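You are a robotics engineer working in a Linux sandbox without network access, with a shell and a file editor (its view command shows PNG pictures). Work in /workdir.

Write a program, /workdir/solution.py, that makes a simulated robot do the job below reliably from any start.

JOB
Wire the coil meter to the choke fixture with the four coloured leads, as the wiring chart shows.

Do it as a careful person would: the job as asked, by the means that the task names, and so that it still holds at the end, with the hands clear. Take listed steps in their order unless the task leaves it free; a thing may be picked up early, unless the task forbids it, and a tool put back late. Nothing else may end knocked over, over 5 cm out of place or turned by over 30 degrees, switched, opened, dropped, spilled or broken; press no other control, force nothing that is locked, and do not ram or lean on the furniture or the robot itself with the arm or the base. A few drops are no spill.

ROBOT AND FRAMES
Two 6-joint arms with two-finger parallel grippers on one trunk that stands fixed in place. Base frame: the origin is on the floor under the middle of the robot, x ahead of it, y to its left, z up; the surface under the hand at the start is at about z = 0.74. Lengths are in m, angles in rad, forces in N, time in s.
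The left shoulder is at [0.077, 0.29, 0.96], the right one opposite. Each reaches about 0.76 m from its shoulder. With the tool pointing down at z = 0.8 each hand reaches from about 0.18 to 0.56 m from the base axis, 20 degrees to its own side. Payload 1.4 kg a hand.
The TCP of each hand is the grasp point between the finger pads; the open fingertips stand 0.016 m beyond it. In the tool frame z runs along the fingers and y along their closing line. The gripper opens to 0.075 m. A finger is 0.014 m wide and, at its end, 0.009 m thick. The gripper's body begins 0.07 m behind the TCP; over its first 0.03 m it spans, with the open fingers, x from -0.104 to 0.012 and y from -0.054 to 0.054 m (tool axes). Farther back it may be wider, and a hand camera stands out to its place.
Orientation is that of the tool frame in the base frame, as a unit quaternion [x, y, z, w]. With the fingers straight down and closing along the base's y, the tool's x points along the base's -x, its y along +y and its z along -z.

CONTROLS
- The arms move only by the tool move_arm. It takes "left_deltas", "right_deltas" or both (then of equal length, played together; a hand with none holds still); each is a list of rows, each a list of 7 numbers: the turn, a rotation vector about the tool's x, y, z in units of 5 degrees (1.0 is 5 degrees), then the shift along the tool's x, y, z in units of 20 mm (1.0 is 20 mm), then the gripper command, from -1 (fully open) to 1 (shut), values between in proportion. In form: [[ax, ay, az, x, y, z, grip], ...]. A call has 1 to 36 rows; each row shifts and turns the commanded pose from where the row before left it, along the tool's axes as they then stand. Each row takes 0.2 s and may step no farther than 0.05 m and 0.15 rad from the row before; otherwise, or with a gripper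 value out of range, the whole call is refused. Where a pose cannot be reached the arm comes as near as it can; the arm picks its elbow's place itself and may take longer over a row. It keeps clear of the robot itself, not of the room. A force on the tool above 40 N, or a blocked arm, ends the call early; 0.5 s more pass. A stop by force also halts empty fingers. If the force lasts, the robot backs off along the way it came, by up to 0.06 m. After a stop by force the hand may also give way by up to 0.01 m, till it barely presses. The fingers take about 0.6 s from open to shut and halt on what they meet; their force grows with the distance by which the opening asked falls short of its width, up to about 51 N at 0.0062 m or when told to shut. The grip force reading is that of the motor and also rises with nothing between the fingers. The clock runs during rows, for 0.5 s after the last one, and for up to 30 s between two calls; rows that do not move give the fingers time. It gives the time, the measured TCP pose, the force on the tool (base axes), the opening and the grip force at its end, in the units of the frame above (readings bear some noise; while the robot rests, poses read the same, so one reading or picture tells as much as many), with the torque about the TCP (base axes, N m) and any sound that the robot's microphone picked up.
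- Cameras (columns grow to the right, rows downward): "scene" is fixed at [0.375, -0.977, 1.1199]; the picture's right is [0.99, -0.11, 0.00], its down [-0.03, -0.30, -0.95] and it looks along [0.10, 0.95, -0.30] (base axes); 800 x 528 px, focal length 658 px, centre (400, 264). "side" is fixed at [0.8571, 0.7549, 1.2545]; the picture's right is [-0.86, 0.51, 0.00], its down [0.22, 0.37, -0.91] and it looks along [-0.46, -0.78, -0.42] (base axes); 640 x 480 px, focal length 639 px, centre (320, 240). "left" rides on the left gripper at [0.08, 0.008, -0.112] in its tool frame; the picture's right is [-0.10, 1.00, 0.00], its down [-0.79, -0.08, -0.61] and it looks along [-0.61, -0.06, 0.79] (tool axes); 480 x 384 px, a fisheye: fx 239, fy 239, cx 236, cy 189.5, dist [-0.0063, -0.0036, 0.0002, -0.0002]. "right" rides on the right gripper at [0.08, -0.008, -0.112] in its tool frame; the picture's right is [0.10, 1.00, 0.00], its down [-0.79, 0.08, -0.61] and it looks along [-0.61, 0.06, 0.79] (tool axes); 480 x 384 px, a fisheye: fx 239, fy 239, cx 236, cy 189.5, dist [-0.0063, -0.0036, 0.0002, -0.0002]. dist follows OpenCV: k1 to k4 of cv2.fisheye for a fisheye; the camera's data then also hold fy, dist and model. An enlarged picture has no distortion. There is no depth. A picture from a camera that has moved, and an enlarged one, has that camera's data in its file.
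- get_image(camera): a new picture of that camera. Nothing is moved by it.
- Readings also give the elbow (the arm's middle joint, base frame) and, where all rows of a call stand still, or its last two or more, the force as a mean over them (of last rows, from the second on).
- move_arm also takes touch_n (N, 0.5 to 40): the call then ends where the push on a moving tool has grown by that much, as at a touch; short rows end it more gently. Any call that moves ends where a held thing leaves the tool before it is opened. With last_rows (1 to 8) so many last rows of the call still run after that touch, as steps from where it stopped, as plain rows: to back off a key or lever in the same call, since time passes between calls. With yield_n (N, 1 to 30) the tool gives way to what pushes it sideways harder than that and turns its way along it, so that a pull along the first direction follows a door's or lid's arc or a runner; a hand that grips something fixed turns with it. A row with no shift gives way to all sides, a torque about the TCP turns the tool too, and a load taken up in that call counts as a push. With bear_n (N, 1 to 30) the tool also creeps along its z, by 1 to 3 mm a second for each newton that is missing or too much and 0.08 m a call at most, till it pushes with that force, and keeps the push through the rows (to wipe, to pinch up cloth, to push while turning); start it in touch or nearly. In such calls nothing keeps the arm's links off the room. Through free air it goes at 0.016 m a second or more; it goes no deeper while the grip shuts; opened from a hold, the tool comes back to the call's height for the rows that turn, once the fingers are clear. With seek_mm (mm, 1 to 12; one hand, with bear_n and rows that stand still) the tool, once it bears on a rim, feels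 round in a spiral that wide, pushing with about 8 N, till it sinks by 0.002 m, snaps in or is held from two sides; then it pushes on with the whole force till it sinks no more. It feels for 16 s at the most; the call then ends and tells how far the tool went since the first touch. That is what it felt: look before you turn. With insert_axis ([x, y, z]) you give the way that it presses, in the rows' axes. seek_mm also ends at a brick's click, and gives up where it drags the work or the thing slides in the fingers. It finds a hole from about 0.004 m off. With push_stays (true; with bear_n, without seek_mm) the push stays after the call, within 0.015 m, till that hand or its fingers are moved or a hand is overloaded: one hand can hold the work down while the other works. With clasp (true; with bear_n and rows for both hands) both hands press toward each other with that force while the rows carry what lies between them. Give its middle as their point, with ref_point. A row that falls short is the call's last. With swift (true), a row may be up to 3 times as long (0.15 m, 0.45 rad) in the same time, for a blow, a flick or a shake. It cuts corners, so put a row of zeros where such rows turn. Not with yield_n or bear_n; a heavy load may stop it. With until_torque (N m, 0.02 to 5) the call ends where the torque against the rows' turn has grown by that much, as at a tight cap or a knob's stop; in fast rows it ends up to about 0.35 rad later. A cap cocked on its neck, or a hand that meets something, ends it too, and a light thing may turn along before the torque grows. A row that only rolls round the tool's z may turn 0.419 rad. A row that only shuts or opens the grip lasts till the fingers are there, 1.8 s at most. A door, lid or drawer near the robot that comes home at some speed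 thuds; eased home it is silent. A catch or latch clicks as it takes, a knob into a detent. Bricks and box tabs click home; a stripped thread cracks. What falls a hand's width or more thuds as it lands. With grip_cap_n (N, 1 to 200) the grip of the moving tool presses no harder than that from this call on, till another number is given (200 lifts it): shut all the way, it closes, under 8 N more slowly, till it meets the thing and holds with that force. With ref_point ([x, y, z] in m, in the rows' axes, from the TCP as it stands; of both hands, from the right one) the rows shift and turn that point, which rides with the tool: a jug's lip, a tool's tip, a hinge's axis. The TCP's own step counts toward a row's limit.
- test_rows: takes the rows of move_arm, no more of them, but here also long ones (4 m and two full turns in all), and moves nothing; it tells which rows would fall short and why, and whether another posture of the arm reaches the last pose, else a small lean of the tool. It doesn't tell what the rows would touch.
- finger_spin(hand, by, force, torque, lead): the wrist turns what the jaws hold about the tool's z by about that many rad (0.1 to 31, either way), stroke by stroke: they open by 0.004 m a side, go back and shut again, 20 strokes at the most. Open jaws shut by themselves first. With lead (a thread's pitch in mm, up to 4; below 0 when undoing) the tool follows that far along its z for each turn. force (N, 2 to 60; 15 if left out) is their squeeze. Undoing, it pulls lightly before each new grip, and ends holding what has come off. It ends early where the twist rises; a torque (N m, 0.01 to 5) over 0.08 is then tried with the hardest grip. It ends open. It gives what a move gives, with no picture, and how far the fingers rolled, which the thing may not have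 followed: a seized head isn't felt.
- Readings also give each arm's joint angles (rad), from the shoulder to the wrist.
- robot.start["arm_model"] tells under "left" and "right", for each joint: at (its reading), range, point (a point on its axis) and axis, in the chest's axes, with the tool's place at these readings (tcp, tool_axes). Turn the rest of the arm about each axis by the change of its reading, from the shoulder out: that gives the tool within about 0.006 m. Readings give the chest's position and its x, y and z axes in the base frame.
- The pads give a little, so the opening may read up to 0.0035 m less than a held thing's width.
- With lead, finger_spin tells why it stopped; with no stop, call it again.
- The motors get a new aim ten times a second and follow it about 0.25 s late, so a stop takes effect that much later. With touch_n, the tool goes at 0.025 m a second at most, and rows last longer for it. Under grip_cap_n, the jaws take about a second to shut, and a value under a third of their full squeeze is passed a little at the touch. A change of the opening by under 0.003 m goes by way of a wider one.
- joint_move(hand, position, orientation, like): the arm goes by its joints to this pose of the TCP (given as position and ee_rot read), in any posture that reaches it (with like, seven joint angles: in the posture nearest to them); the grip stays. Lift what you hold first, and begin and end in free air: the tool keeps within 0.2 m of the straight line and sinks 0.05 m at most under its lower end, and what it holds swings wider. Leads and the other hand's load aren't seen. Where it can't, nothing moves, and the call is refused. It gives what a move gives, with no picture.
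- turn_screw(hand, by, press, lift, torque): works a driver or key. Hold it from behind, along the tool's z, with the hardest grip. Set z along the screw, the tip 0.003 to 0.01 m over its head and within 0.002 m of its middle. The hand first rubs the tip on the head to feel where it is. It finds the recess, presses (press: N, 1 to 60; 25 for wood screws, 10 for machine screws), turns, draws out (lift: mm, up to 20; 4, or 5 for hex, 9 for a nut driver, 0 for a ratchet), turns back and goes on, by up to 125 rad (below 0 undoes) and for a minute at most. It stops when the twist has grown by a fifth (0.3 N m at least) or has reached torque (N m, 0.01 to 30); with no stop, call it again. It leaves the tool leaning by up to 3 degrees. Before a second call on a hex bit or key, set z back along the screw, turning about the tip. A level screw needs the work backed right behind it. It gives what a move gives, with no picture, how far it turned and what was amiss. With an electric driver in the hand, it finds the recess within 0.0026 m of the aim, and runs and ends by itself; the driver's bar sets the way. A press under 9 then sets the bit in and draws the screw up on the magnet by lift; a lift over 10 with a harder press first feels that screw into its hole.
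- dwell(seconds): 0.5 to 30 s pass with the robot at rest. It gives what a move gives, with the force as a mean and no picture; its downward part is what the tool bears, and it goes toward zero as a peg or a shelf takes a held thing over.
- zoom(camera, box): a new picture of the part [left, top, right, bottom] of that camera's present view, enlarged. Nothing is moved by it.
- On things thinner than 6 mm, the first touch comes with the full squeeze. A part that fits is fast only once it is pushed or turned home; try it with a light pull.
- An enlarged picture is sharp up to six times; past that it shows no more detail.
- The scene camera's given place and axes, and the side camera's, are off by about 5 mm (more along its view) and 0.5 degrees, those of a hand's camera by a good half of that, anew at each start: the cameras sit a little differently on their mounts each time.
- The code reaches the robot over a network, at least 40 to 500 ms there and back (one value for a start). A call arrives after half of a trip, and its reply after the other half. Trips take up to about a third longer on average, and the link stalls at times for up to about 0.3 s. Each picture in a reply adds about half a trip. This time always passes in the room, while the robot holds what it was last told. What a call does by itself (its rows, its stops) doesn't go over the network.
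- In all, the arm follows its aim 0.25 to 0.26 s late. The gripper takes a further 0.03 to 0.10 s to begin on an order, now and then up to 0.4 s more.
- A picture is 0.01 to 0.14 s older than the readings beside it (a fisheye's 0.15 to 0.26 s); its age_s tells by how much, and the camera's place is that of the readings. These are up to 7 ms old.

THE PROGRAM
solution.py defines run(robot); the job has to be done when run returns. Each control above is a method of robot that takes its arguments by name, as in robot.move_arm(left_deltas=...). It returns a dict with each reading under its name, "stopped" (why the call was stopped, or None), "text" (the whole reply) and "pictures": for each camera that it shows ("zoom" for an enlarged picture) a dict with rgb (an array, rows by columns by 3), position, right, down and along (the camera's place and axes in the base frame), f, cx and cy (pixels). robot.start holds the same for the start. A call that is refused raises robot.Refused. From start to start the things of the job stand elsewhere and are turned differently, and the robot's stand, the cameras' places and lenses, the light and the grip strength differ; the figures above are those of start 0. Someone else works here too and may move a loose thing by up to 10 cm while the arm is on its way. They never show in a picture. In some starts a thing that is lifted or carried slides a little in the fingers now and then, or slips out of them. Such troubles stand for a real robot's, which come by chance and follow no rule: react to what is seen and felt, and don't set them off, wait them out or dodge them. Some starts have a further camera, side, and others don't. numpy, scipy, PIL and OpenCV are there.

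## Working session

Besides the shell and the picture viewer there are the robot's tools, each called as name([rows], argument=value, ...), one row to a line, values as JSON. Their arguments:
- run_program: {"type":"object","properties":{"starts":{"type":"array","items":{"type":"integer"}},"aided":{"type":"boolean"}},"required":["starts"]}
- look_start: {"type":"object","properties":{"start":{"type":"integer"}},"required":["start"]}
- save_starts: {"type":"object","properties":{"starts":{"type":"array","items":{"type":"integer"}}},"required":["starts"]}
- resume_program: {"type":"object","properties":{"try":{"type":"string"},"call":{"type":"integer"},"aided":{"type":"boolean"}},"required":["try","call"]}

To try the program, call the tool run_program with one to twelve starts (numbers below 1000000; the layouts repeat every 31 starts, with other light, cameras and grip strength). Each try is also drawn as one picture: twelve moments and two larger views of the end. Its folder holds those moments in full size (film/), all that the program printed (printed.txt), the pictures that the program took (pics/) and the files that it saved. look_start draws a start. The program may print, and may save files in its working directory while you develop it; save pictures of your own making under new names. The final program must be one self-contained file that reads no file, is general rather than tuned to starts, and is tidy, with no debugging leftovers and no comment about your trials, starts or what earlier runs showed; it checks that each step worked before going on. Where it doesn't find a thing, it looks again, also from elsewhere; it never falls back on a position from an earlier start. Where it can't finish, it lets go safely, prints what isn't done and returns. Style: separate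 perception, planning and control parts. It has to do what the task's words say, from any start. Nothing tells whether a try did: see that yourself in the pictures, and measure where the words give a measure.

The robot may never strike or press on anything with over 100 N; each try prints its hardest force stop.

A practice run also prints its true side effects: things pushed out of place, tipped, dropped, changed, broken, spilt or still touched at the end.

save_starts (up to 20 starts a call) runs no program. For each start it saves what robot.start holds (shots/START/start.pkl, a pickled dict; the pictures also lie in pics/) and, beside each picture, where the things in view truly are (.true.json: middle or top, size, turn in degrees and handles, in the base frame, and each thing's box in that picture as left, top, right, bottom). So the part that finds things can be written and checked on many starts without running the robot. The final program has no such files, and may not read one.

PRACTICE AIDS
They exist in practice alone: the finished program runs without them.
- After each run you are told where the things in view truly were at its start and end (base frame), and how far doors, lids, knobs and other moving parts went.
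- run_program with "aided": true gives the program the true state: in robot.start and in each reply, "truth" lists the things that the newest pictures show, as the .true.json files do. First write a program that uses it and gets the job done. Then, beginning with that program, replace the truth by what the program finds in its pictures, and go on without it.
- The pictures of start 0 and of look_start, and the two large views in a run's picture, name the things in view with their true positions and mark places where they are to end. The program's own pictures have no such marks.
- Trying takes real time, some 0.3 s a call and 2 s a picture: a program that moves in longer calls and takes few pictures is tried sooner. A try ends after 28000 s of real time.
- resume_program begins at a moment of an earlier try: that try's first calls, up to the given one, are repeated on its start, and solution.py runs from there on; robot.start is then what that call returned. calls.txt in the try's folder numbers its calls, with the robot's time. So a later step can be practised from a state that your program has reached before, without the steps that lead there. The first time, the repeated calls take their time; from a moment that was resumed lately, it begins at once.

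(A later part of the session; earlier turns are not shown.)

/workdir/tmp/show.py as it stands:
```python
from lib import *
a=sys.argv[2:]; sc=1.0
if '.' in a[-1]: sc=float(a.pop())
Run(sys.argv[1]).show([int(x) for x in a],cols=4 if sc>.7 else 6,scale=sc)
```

run_program(starts=[0,6,10,21], aided=true)

```text
start 0: the program ran to its end; ended at 244 s after 132 calls; force stops 0; side effects: cm green lead a is still touched; picture: runs/016_start0/film.png
truly, at the start (base frame, m): red lead middle [0.575, -0.437, 0.743]; red plug middle [0.453, -0.343, 0.746], turned -119.0 degrees; red plug middle [0.431, -0.381, 0.746], turned -119.0 degrees; yellow lead middle [0.461, 0.307, 0.743]; yellow plug middle [0.329, 0.387, 0.746], turned -113.0 degrees; yellow plug middle [0.312, 0.347, 0.746], turned -113.0 degrees; blue lead middle [0.432, 0.202, 0.743]; blue plug middle [0.282, 0.206, 0.746], turned -93.0 degrees; blue plug middle [0.28, 0.162, 0.746], turned -93.0 degrees; green lead middle [0.425, -0.363, 0.745]; green plug middle [0.274, -0.381, 0.746], turned -75.0 degrees; green plug middle [0.285, -0.424, 0.746], turned -75.0 degrees; coil meter middle [0.487, 0.065, 0.794], turned -90.0 degrees; choke fixture middle [0.437, -0.172, 0.771], turned -101.0 degrees
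truly, at the end (base frame, m): red lead middle [0.575, -0.437, 0.743]; red plug middle [0.453, -0.343, 0.747], turned -119.0 degrees; red plug middle [0.431, -0.381, 0.747], turned -120.0 degrees; yellow lead middle [0.523, -0.014, 0.847]; yellow plug middle [0.418, -0.095, 0.786], turned 176.0 degrees; yellow plug middle [0.453, 0.101, 0.8], turned -108.0 degrees; blue lead middle [0.432, 0.202, 0.743]; blue plug middle [0.282, 0.206, 0.746], turned -93.0 degrees; blue plug middle [0.28, 0.162, 0.747], turned -93.0 degrees; green lead middle [0.293, -0.584, 0.844]; green plug middle [0.23, -0.502, 0.969], turned -137.0 degrees; green plug middle [0.269, -0.432, 0.747], turned -176.0 degrees
Not done: dev limit
gaps {('yellow', 'meter'): np.float64(-0.3), ('yellow', 'fixture'): np.float64(-0.5)} cpu 26.660893108

start 6: the program ran to its end; ended at 195 s after 131 calls; force stops 0; side effects: none; picture: runs/016_start6/film.png
truly, at the start (base frame, m): red lead middle [0.556, -0.243, 0.743]; red plug middle [0.406, -0.217, 0.746], turned -59.0 degrees; red plug middle [0.429, -0.255, 0.746], turned -59.0 degrees; yellow lead middle [0.617, 0.316, 0.744]; yellow plug middle [0.486, 0.403, 0.746], turned -114.0 degrees; yellow plug middle [0.473, 0.361, 0.746], turned -119.0 degrees; blue lead middle [0.497, 0.287, 0.744]; blue plug middle [0.344, 0.297, 0.746], turned -89.0 degrees; blue plug middle [0.346, 0.252, 0.746], turned -85.0 degrees; green lead middle [0.524, -0.435, 0.743]; green plug middle [0.386, -0.368, 0.746], turned -108.0 degrees; green plug middle [0.372, -0.41, 0.746], turned -108.0 degrees; coil meter middle [0.537, 0.115, 0.794], turned -90.0 degrees; choke fixture middle [0.578, -0.12, 0.771], turned -93.0 degrees
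truly, at the end (base frame, m): red lead middle [0.553, -0.25, 0.743]; red plug middle [0.406, -0.217, 0.747], turned -59.0 degrees; red plug middle [0.429, -0.255, 0.747], turned -59.0 degrees; yellow lead middle [0.568, 0.3, 0.743]; yellow plug middle [0.485, 0.404, 0.747], turned -111.0 degrees; yellow plug middle [0.412, 0.373, 0.746], turned -127.0 degrees; blue lead middle [0.496, 0.254, 0.745]; blue plug middle [0.343, 0.278, 0.747], turned 83.0 degrees; blue plug middle [0.347, 0.234, 0.747], turned 98.0 degrees; green lead middle [0.599, -0.059, 0.839]; green plug middle [0.54, -0.19, 0.786], turned -99.0 degrees; green plug middle [0.503, 0.043, 0.8], turned 65.0 degrees
Not done: dev limit
gaps {('green', 'fixture'): np.float64(-0.3), ('green', 'meter'): np.float64(0.0)} cpu 25.609251044

start 10: the program ran to its end; ended at 211 s after 131 calls; force stops 0; side effects: cm green lead a is still touched; picture: runs/016_start10/film.png
truly, at the start (base frame, m): red lead middle [0.365, -0.378, 0.743]; red plug middle [0.248, -0.278, 0.746], turned -123.0 degrees; red plug middle [0.224, -0.315, 0.746], turned -123.0 degrees; yellow lead middle [0.454, 0.424, 0.743]; yellow plug middle [0.3, 0.439, 0.746], turned -87.0 degrees; yellow plug middle [0.303, 0.395, 0.746], turned -87.0 degrees; blue lead middle [0.403, 0.216, 0.743]; blue plug middle [0.254, 0.234, 0.746], turned -98.0 degrees; blue plug middle [0.248, 0.19, 0.746], turned -98.0 degrees; green lead middle [0.458, -0.527, 0.743]; green plug middle [0.337, -0.432, 0.746], turned -120.0 degrees; green plug middle [0.315, -0.47, 0.746], turned -120.0 degrees; coil meter middle [0.437, 0.065, 0.794], turned -90.0 degrees; choke fixture middle [0.488, -0.158, 0.771], turned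 -95.0 degrees
truly, at the end (base frame, m): red lead middle [0.365, -0.378, 0.743]; red plug middle [0.248, -0.278, 0.746], turned -123.0 degrees; red plug middle [0.224, -0.315, 0.746], turned -123.0 degrees; yellow lead middle [0.518, 0.024, 0.839]; yellow plug middle [0.461, -0.084, 0.786], turned -172.0 degrees; yellow plug middle [0.403, 0.101, 0.8], turned -95.0 degrees; blue lead middle [0.403, 0.216, 0.743]; blue plug middle [0.254, 0.234, 0.747], turned -98.0 degrees; blue plug middle [0.248, 0.19, 0.746], turned -98.0 degrees; green lead middle [0.284, -0.601, 0.867]; green plug middle [0.22, -0.496, 0.975], turned -137.0 degrees; green plug middle [0.285, -0.468, 0.747], turned 159.0 degrees
Not done: dev limit
gaps {('yellow', 'meter'): np.float64(-0.2), ('yellow', 'fixture'): np.float64(-0.6)} cpu 24.958400982

start 21: the program ran to its end; ended at 226 s after 131 calls; force stops 0; side effects: none; picture: runs/016_start21/film.png
truly, at the start (base frame, m): red lead middle [0.444, -0.245, 0.743]; red plug middle [0.304, -0.188, 0.746], turned -96.0 degrees; red plug middle [0.3, -0.232, 0.746], turned -96.0 degrees; yellow lead middle [0.523, 0.432, 0.743]; yellow plug middle [0.376, 0.462, 0.746], turned -72.0 degrees; yellow plug middle [0.389, 0.42, 0.746], turned -72.0 degrees; blue lead middle [0.447, 0.311, 0.743]; blue plug middle [0.293, 0.326, 0.746], turned -88.0 degrees; blue plug middle [0.295, 0.283, 0.746], turned -88.0 degrees; green lead middle [0.477, -0.396, 0.743]; green plug middle [0.325, -0.37, 0.746], turned -91.0 degrees; green plug middle [0.324, -0.414, 0.746], turned -91.0 degrees; coil meter middle [0.438, 0.165, 0.794], turned -90.0 degrees; choke fixture middle [0.434, -0.077, 0.771], turned -96.0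 degrees; wiring chart middle [0.646, -0.142, 0.873], turned -89.0 degrees
truly, at the end (base frame, m): red lead middle [0.442, -0.254, 0.743]; red plug middle [0.304, -0.188, 0.747], turned -96.0 degrees; red plug middle [0.3, -0.231, 0.747], turned -96.0 degrees; yellow lead middle [0.516, 0.396, 0.743]; yellow plug middle [0.376, 0.461, 0.747], turned -76.0 degrees; yellow plug middle [0.38, 0.393, 0.746], turned -88.0 degrees; blue lead middle [0.447, 0.311, 0.743]; blue plug middle [0.293, 0.326, 0.746], turned -88.0 degrees; blue plug middle [0.295, 0.283, 0.746], turned -88.0 degrees; green lead middle [0.467, -0.017, 0.811]; green plug middle [0.393, -0.145, 0.786], turned -85.0 degrees; green plug middle [0.403, 0.093, 0.8], turned 74.0 degrees
Not done: dev limit
gaps {('green', 'fixture'): np.float64(-0.3), ('green', 'meter'): np.float64(-0.4)} cpu 25.310118226
```

```bash
cd /workdir/runs; cat > ../tmp/lg.sh <<'E'
#!/bin/bash
# lg.sh RUN from to [pattern]
awk -v a=$2 -v b=$3 '{n=substr($1,2)+0} n>=a && n<=b' /workdir/runs/$1/log.txt | grep -E "${4:- (PICK|stand|DONE|watcher|no|home|take|Moved|SNAG|CHECK) }" | sed 's/((\[/[/; s/\.000//g' | cut -c1-${W:-200}
E
chmod +x ../tmp/lg.sh; ../tmp/lg.sh 016_start6 20 131
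```

```text
#25 40s PICK green fixture (right [0.383 -0.378 0.745] (0 False) True ([0.376 -0.350 0.746] 165.0)) [0.386 -0.368 0.746] -108.0 90) ([0.372 -0.410 0.746] -108.0 90))
#27 42s take False 0.175 2.7 40.5 0.328 [0.382 -0.375 0.744] [0.386 -0.368 0.746] -108.0 90) ([0.372 -0.410 0.746] -108.0 90))
#29 44s take False 0.959 0.284 17.1 0.550 [0.383 -0.375 0.744] [0.386 -0.368 0.746] -108.0 90) ([0.372 -0.410 0.746] -108.0 90))
#31 46s take True 0.150 0.427 0.511 0.470 [0.382 -0.375 0.744] [0.386 -0.368 0.746] -108.0 90) ([0.372 -0.410 0.746] -108.0 90))
#41 60s take True 2.4 1.717 3.2 5.4 [0.377 -0.346 0.745] [0.382 -0.338 0.746] -109.0 90) ([0.382 -0.412 0.747] -109.0 90))
#48 71s watcher [0.524 0.092 1]
#51 75s stand green fixture tip [0.8 -0.0 34.4] lean [-0.6 0.9 -57.3] held [-1.4 -0.3 2.9] [-0.635 0.454 0.143] [0.541 -0.190 0.835] -100.0 2) ([0.396 -0.423 0.747] 120.0 90))
#54 78s stand green fixture tip [-0.7 0.3 12.5] lean [-0.1 0.5 -57.3] held [-1.6 -0.2 2.5] [-1.097 0.527 0.150] [0.540 -0.189 0.813] -100.0 1) ([0.396 -0.425 0.747] 120.0 90))
#57 80s stand green fixture tip [-0.5 0.0 4.2] lean [-0.2 0.3 -57.3] held [-1.6 -0.2 2.4] [-1.3 0.7 0.2] [0.540 -0.189 0.803] -100.0 1) ([0.397 -0.425 0.747] 120.0 90))
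#60 85s stand green fixture tip [-0.0 -0.4 -9.2] lean [0.2 -0.1 -57.3] held [-1.9 -0.2 3.1] [-1.5 0.8 0.2] [0.540 -0.190 0.791] -100.0 0) ([0.397 -0.425 0.747] 120.0 90))
#61 87s home green fixture 4.0 [7.8 0.3 -1.2] [0.540 -0.190 0.791] -100.0 0) ([0.397 -0.425 0.747] 120.0 90))
#63 91s home green fixture 5.5 [-0.260 0.705 -0.684] [0.541 -0.190 0.791] -100.0 2) ([0.401 -0.422 0.747] 122.0 90))
#68 101s DONE green fixture -0 [0.540 -0.190 0.786] -99.0 2) ([0.402 -0.419 0.747] 124.0 90))
#72 109s PICK green meter (right [0.401 -0.427 0.745] (-0.559 False) False None) [0.540 -0.190 0.786] -99.0 1) ([0.403 -0.421 0.747] 124.0 90))
#74 113s take False 0.711 2.4 37.1 0.602 [0.398 -0.425 0.746] [0.540 -0.190 0.786] -99.0 1) ([0.403 -0.421 0.747] 124.0 90))
#76 114s take False 0.415 0.190 16.8 0.207 [0.397 -0.425 0.746] [0.540 -0.190 0.786] -99.0 1) ([0.403 -0.421 0.747] 124.0 90))
#78 116s take True 0.220 0.464 0.892 0.477 [0.397 -0.425 0.748] [0.540 -0.190 0.786] -99.0 1) ([0.403 -0.421 0.747] 124.0 90))
#89 133s watcher [0.426 0.317 1.014]
#92 137s stand green meter tip [-0.5 -2.7 28.8] lean [-2.1 -0.4 -57.3] held [-0.713 -0.419 -0.433] [0.065 1.129 0.087] [0.540 -0.190 0.786] -99.0 1) ([0.504 0.041 0.844] 64.0 2))
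#95 139s stand green meter tip [0.8 0.5 17.2] lean [0.5 0.2 -57.3] held [-0.927 -0.501 -0.365] [0.042 0.918 0.086] [0.540 -0.190 0.786] -99.0 1) ([0.504 0.044 0.832] 64.0 0))
#98 141s stand green meter tip [-0.1 0.8 1.8] lean [0.5 0.0 -57.3] held [-1.4 -0.5 -0.2] [0.070 0.325 0.082] [0.540 -0.190 0.786] -99.0 1) ([0.502 0.045 0.817] 64.0 0))
#101 147s stand green meter tip [0.2 -0.9 -9.1] lean [0.5 -0.4 -57.3] held [-1.9 -0.4 -0.1] [0.156 0.566 0.085] [0.540 -0.190 0.786] -99.0 1) ([0.503 0.043 0.806] 64.0 0))
#102 149s home green meter 4.0 [8.9 -0.1 1.7] [0.540 -0.190 0.786] -99.0 1) ([0.503 0.043 0.806] 64.0 0))
#104 152s home green meter 5.9 [1.5 3.6 -1.5] [0.540 -0.190 0.786] -99.0 1) ([0.504 0.043 0.806] 63.0 3))
#106 153s home green meter 5.9 [-0.362 0.869 0.349] [0.540 -0.190 0.786] -99.0 1) ([0.504 0.043 0.806] 63.0 3))
#111 164s DONE green meter 0 [0.540 -0.190 0.786] -99.0 1) ([0.504 0.043 0.800] 65.0 2))
#115 172s PICK yellow meter (left [0.482 0.358 0.744] (0 False) True ([0.421 0.370 0.746] 135.0)) [0.486 0.403 0.746] -114.0 90) ([0.473 0.361 0.746] -119.0 90))
#117 175s take False 0.999 4.8 43.0 0.657 [0.482 0.355 0.744] [0.486 0.403 0.746] -114.0 90) ([0.473 0.361 0.746] -119.0 90))
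#119 177s take False 0.247 0.322 14.9 0.524 [0.481 0.356 0.744] [0.486 0.403 0.746] -114.0 90) ([0.473 0.361 0.746] -119.0 90))
#121 178s take True 0.204 0.531 0.050 0.498 [0.482 0.356 0.744] [0.486 0.403 0.746] -114.0 90) ([0.473 0.361 0.746] -119.0 90))
```

```bash
cd /workdir/tmp; python show.py 016_start6 40 41 56 57 97 98 100 101 0.8; for s in 0 10 21; do W=125 ./lg.sh 016_start$s 20 131 " (stand|DONE|no|watcher) "; done; grep -h " sight " ../runs/016_start6/log.txt | sed -n '/^#51/,/^#68/p' | cut -c1-150;  grep -h " play " ../runs/016_start*/log.txt | sed 's/.*strain //' | awk '{print int($1)}' | sort -n | uniq -c | tr '\n' ';'
```

```text
#38 74s watcher [0.394 -0.181 1.014]
#41 78s stand yellow meter tip [1.5 3.9 32.0] lean [0.9 0.2 -57.3] held [-2.5 0.1 0.6] [-0.2 -1.5 0.1] [0.350 0.386 0.747] 42
#44 82s stand yellow meter tip [-1.1 1.5 9.3] lean [-0.3 0.5 -57.3] held [-2.8 0.3 0.9] [-0.4 -1.7 0.1] [0.351 0.386 0.747] 4
#47 84s stand yellow meter tip [1.9 -2.3 5.1] lean [0.2 -0.3 -57.3] held [-2.9 0.4 1.2] [-0.2 -1.5 0.1] [0.352 0.387 0.747] 4
#50 88s stand yellow meter tip [-0.3 -0.7 2.2] lean [0.2 -0.3 -57.3] held [-2.9 0.5 1.2] [-0.2 -1.6 0.1] [0.352 0.387 0.747] 
#53 94s stand yellow meter tip [-0.2 0.2 -8.9] lean [0.2 0.2 -57.3] held [-2.7 0.4 0.4] [-0.0 -1.7 0.1] [0.352 0.387 0.747] 4
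#61 112s DONE yellow meter -0 [0.348 0.377 0.747] -127.0 90) ([0.454 0.101 0.800] -108.0 2))
#82 151s watcher [0.275 -0.352 1]
#85 155s stand yellow fixture tip [0.4 2.3 31.1] lean [-0.9 0.8 -57.3] held [-1.9 -0.2 1.2] [-0.465 0.668 0.221] [0.420 -0.09
#88 158s stand yellow fixture tip [2.9 0.4 13.4] lean [1.2 0.6 -57.3] held [-2.3 -0.0 1.1] [-0.899 -0.424 0.237] [0.420 -0.09
#91 162s stand yellow fixture tip [-1.1 -1.8 1.1] lean [-0.0 0.2 -57.3] held [-2.5 -0.0 1.6] [-1.215 -0.533 0.243] [0.416 -0.
#94 165s stand yellow fixture tip [-1.278 0.189 0.074] lean [-0.1 0.6 -57.3] held [-2.6 0.1 1.8] [-1.5 -0.7 0.3] [0.417 -0.09
#97 168s stand yellow fixture tip [0.6 0.0 4.4] lean [0.1 -0.0 -57.3] held [-2.3 0.0 2.0] [-1.7 -0.8 0.3] [0.418 -0.095 0.805
#100 175s stand yellow fixture tip [0.2 1.1 -8.4] lean [-0.5 -0.1 -57.3] held [-2.8 0.2 1.9] [-1.8 -0.3 0.3] [0.418 -0.094 0.
#110 197s DONE yellow fixture -0.001 [0.418 -0.095 0.786] 175.0 2) ([0.453 0.101 0.800] -108.0 1))
#127 230s watcher [0.384 0.054 1]
#39 66s watcher [0.357 -0.183 1.014]
#42 70s stand yellow meter tip [-0.3 0.6 34.5] lean [-1.5 -0.5 -57.3] held [-1.8 0.1 -0.9] [0.227 1.139 0.027] [0.340 0.412 0
#45 73s stand yellow meter tip [1.3 0.8 12.2] lean [-0.5 -0.3 -57.3] held [-2.1 0.1 -0.8] [0.6 1.4 0.0] [0.341 0.413 0.747] 3
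#48 75s stand yellow meter tip [-0.7 0.9 2.9] lean [-0.0 -0.3 -57.3] held [-2.2 0.1 -1.0] [0.9 1.3 0.0] [0.341 0.413 0.747] 3
#51 81s stand yellow meter tip [-0.0 0.1 -9.4] lean [0.4 -0.5 -57.3] held [-2.2 0.3 -1.1] [1.0 1.8 0.0] [0.342 0.414 0.747] 3
#61 100s DONE yellow meter -0 [0.335 0.407 0.747] -139.0 90) ([0.404 0.101 0.800] -95.0 2))
#83 136s watcher [0.360 -0.355 1]
#86 140s stand yellow fixture tip [1.3 4.3 30.6] lean [-1.8 -0.2 -57.3] held [-1.8 0.5 -0.8] [0.304 1.196 -0.161] [0.464 -0.0
#89 142s stand yellow fixture tip [0.3 -0.4 11.9] lean [-0.2 -0.2 -57.3] held [-2.2 0.4 -0.6] [0.617 1.180 -0.163] [0.460 -0.
#92 145s stand yellow fixture tip [-0.9 -0.4 2.0] lean [-0.5 -0.2 -57.3] held [-2.4 0.5 -0.7] [0.8 1.3 -0.2] [0.459 -0.084 0.
#95 151s stand yellow fixture tip [-0.1 0.2 -9.0] lean [-0.4 -0.0 -57.3] held [-2.6 0.4 -0.3] [0.9 2.0 -0.2] [0.460 -0.084 0.
#105 170s DONE yellow fixture -0.001 [0.461 -0.084 0.786] -172.0 2) ([0.403 0.101 0.800] -95.0 1))
#38 70s watcher [0.363 0.134 1]
#41 74s stand green fixture tip [1.6 -1.4 31.0] lean [-1.7 0.2 -57.3] held [-0.629 -0.453 1.162] [-0.067 1.215 -0.056] [0.395
#44 77s stand green fixture tip [1.2 -0.1 14.4] lean [0.0 0.1 -57.3] held [-0.990 -0.519 1.172] [-0.159 1.253 -0.054] [0.394 
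#47 80s stand green fixture tip [0.3 -0.3 2.4] lean [0.2 0.3 -57.3] held [-1.3 -0.5 1.3] [-0.357 1.136 -0.052] [0.393 -0.145 
#50 86s stand green fixture tip [0.0 -0.2 -9.4] lean [0.4 0.2 -57.3] held [-1.2 -0.4 1.3] [-0.447 1.233 -0.051] [0.392 -0.145
#60 105s DONE green fixture -0 [0.393 -0.145 0.786] -85.0 2) ([0.332 -0.430 0.747] 142.0 90))
#82 144s watcher [0.298 0.358 1.014]
#85 148s stand green meter tip [-0.7 -6.0 29.6] lean [-1.6 -0.4 -57.3] held [-0.827 -0.542 -0.562] [0.246 0.926 0.005] [0.393
#88 151s stand green meter tip [-0.2 -0.2 12.7] lean [0.0 -0.3 -57.3] held [-1.047 -0.578 -0.139] [0.422 0.848 0.002] [0.393 
#91 154s stand green meter tip [0.0 -0.4 3.8] lean [0.2 -0.6 -57.3] held [-1.241 -0.669 -0.224] [0.680 0.624 -0.006] [0.393 -
#94 160s stand green meter tip [0.1 -1.0 -9.5] lean [0.4 -0.8 -57.3] held [-1.4 -0.7 -0.2] [0.680 0.611 -0.006] [0.393 -0.145
#104 180s DONE green meter -0 [0.393 -0.145 0.786] -85.0 1) ([0.403 0.093 0.800] 75.0 1))
#51 75s sight green 0.872 41 [1.8 -0.3 -0.1 0.8 0.1 0.0] [0.060 0.320 -0.160 -0.810 0.181 0.000]
#51 75s sight green 0.775 31 [-0.3 -0.2 1.1 -1.8 0.1 0.0] [0.140 -0.117 -0.459 1.171 0.078 -0.000]
#54 78s sight green 0.875 42 [-0.294 -0.331 -0.115 1.072 -0.311 0.000] [0.074 0.322 -0.188 -1.068 0.239 -0.000]
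#54 78s sight green 0.538 21 [-0.2 0.3 0.1 -1.3 -0.0 0.0] [0.275 -0.115 -0.127 0.853 0.175 -0.000]
#57 80s sight green 0.894 42 [-0.084 -0.347 -0.028 1.265 -0.228 0.000] [0.076 0.338 -0.208 -1.261 0.284 -0.000]
#57 80s sight green 0.842 32 [-0.417 0.094 0.200 -0.714 0.387 0.000] [0.407 -0.100 -0.091 0.465 -0.305 -0.000]
#60 85s sight green 0.913 42 [-0.333 -0.181 0.565 0.529 -0.071 0.000] [0.047 0.192 -0.131 -0.527 0.121 -0.000]
#60 85s sight green 0.897 35 [-0.222 0.123 0.445 -0.590 0.197 0.000] [0.197 -0.148 -0.206 0.403 -0.134 -0.000]
#63 91s sight green 0.986 69 [-1.8 -0.1 -1.2 -0.3 0.0 0.0] [1.8 0.0 -1.3 0.1 -0.0 0.0]
#67 99s sight green 0.957 67 [-0.7 0.1 3.8 0.3 1.4 0.0] [0.7 -0.0 -0.5 -0.1 -1.4 0.0]
#71 109s sight red 1.000 66 [-1.4 0.8 -0.1 -149.3 0.7 0.0] [0.736 -0.347 0.761 -0.311 -0.724 -0.000]
#71 109s sight red 0.639 46 [-2.4 1.3 2.6 164.5 0.2 0.0] [0.603 -0.687 0.045 -0.222 -0.177 0.000]
#71 109s sight red 1.000 66 [-2.7 0.8 0.4 -149.0 1.1 0.0] [1.000 -0.242 0.984 -0.233 -1.063 -0.000]
#71 109s sight yellow 0.583 42 [0.4 0.4 -1.0 -77.6 0.2 0.0] [-0.599 -0.002 0.383 0.030 -0.196 -0.000]
#71 109s sight green 1.000 72 [-4.4 -1.9 -0.8 -146.5 0.5 0.0] [3.3 1.4 1.7 0.2 -0.5 -0.0]
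#72 109s sight green 1.000 72 [-2.8 -1.2 0.2 -146.6 0.0 0.0] [1.7 0.8 0.9 0.0 -0.0 -0.0]
#74 113s sight green 1.000 74 [-0.3 3.9 2.0 0.6 6.8 0.0] [0.8 -0.1 0.1 -0.4 -5.8 -0.0]
#76 114s sight green 1.000 74 [-0.8 0.2 -0.0 0.1 6.5 0.0] [0.7 -0.0 0.1 -0.3 -5.4 -0.0]
#78 116s sight green 1.000 74 [-4.7 -0.3 -0.4 0.6 7.5 0.0] [3.7 -0.2 0.6 -0.4 -6.3 0.0]
#92 137s sight green 0.932 41 [0.3 -0.3 -0.5 0.9 1.3 0.0] [0.063 0.272 -0.134 -0.868 0.204 0.000]
#92 137s sight green 0.941 32 [-0.051 -0.461 0.801 0.141 0.218 0.000] [-0.084 0.053 -0.265 -0.079 -0.251 0.000]
#95 139s sight green 0.822 37 [-0.223 -0.216 -0.244 0.510 -0.319 0.000] [0.048 0.209 -0.110 -0.508 0.116 -0.000]
#95 139s sight green 0.886 31 [-0.211 0.042 0.696 -0.160 -0.063 0.000] [0.170 -0.122 -0.278 0.135 0.054 -0.000]
#98 141s sight green 0.826 38 [-0.484 -0.227 -0.072 0.665 -0.718 0.000] [0.051 0.224 -0.132 -0.663 0.147 -0.000]
#98 141s sight green 0.943 33 [0.582 0.070 0.593 0.112 1.275 0.000] [-0.606 -0.072 -0.267 -0.086 -1.297 -0.000]
#101 147s sight green 0.915 43 [-0.628 -0.315 0.309 1.180 0.004 0.000] [0.077 0.320 -0.210 -1.176 0.267 -0.000]
#101 147s sight green 0.971 33 [-0.016 0.148 0.051 0.176 -0.237 0.000] [0.033 -0.061 -0.041 -0.094 0.208 -0.000]
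#104 152s sight green 0.943 66 [-1.4 -0.0 -1.9 -0.2 0.2 0.0] [1.4 0.0 -1.0 0.1 -0.2 -0.0]
#106 153s sight green 1.000 70 [-1.3 -0.1 -2.0 0.2 0.4 0.0] [1.3 0.0 -0.9 -0.1 -0.4 0.0]
#110 162s sight green 0.971 68 [-1.0 0.2 3.7 0.1 1.0 0.0] [0.950 -0.030 -0.715 -0.035 -1.039 -0.000]
#114 172s sight yellow 1.000 72 [-1.8 0.2 0.5 155.2 0.2 0.0] [1.089 -0.218 0.441 -0.051 -0.215 0.000]
#114 172s sight yellow 1.000 72 [-2.7 0.2 2.9 150.5 0.3 0.0] [0.995 -0.015 0.360 -0.012 -0.325 0.000]
#115 172s sight yellow 1.000 72 [-1.7 0.3 1.0 156.1 3.0 0.0] [0.7 -0.1 0.3 -0.5 -2.5 0.0]
#115 172s sight yellow 1.000 72 [-3.2 0.2 3.3 150.5 1.3 0.0] [1.000 -0.016 0.424 -0.018 -1.019 -0.000]
#117 175s sight yellow 1.000 72 [-1.5 -3.1 -1.8 -0.3 1.1 0.0] [1.158 0.116 0.592 0.087 -0.940 0.000]
#119 177s sight yellow 0.958 69 [-1.5 -0.1 0.5 -0.3 1.0 0.0] [0.986 0.083 0.557 0.073 -0.797 -0.000]
#121 178s sight yellow 0.900 63 [0.2 0.4 -0.4 0.2 1.7 0.0] [-0.1 -0.0 -0.1 0.1 -1.4 -0.0]
     42 0;     78 1;     58 2;     61 3;     43 4;     17 5;      6 6;      5 7;      3 8;      1 10;
```

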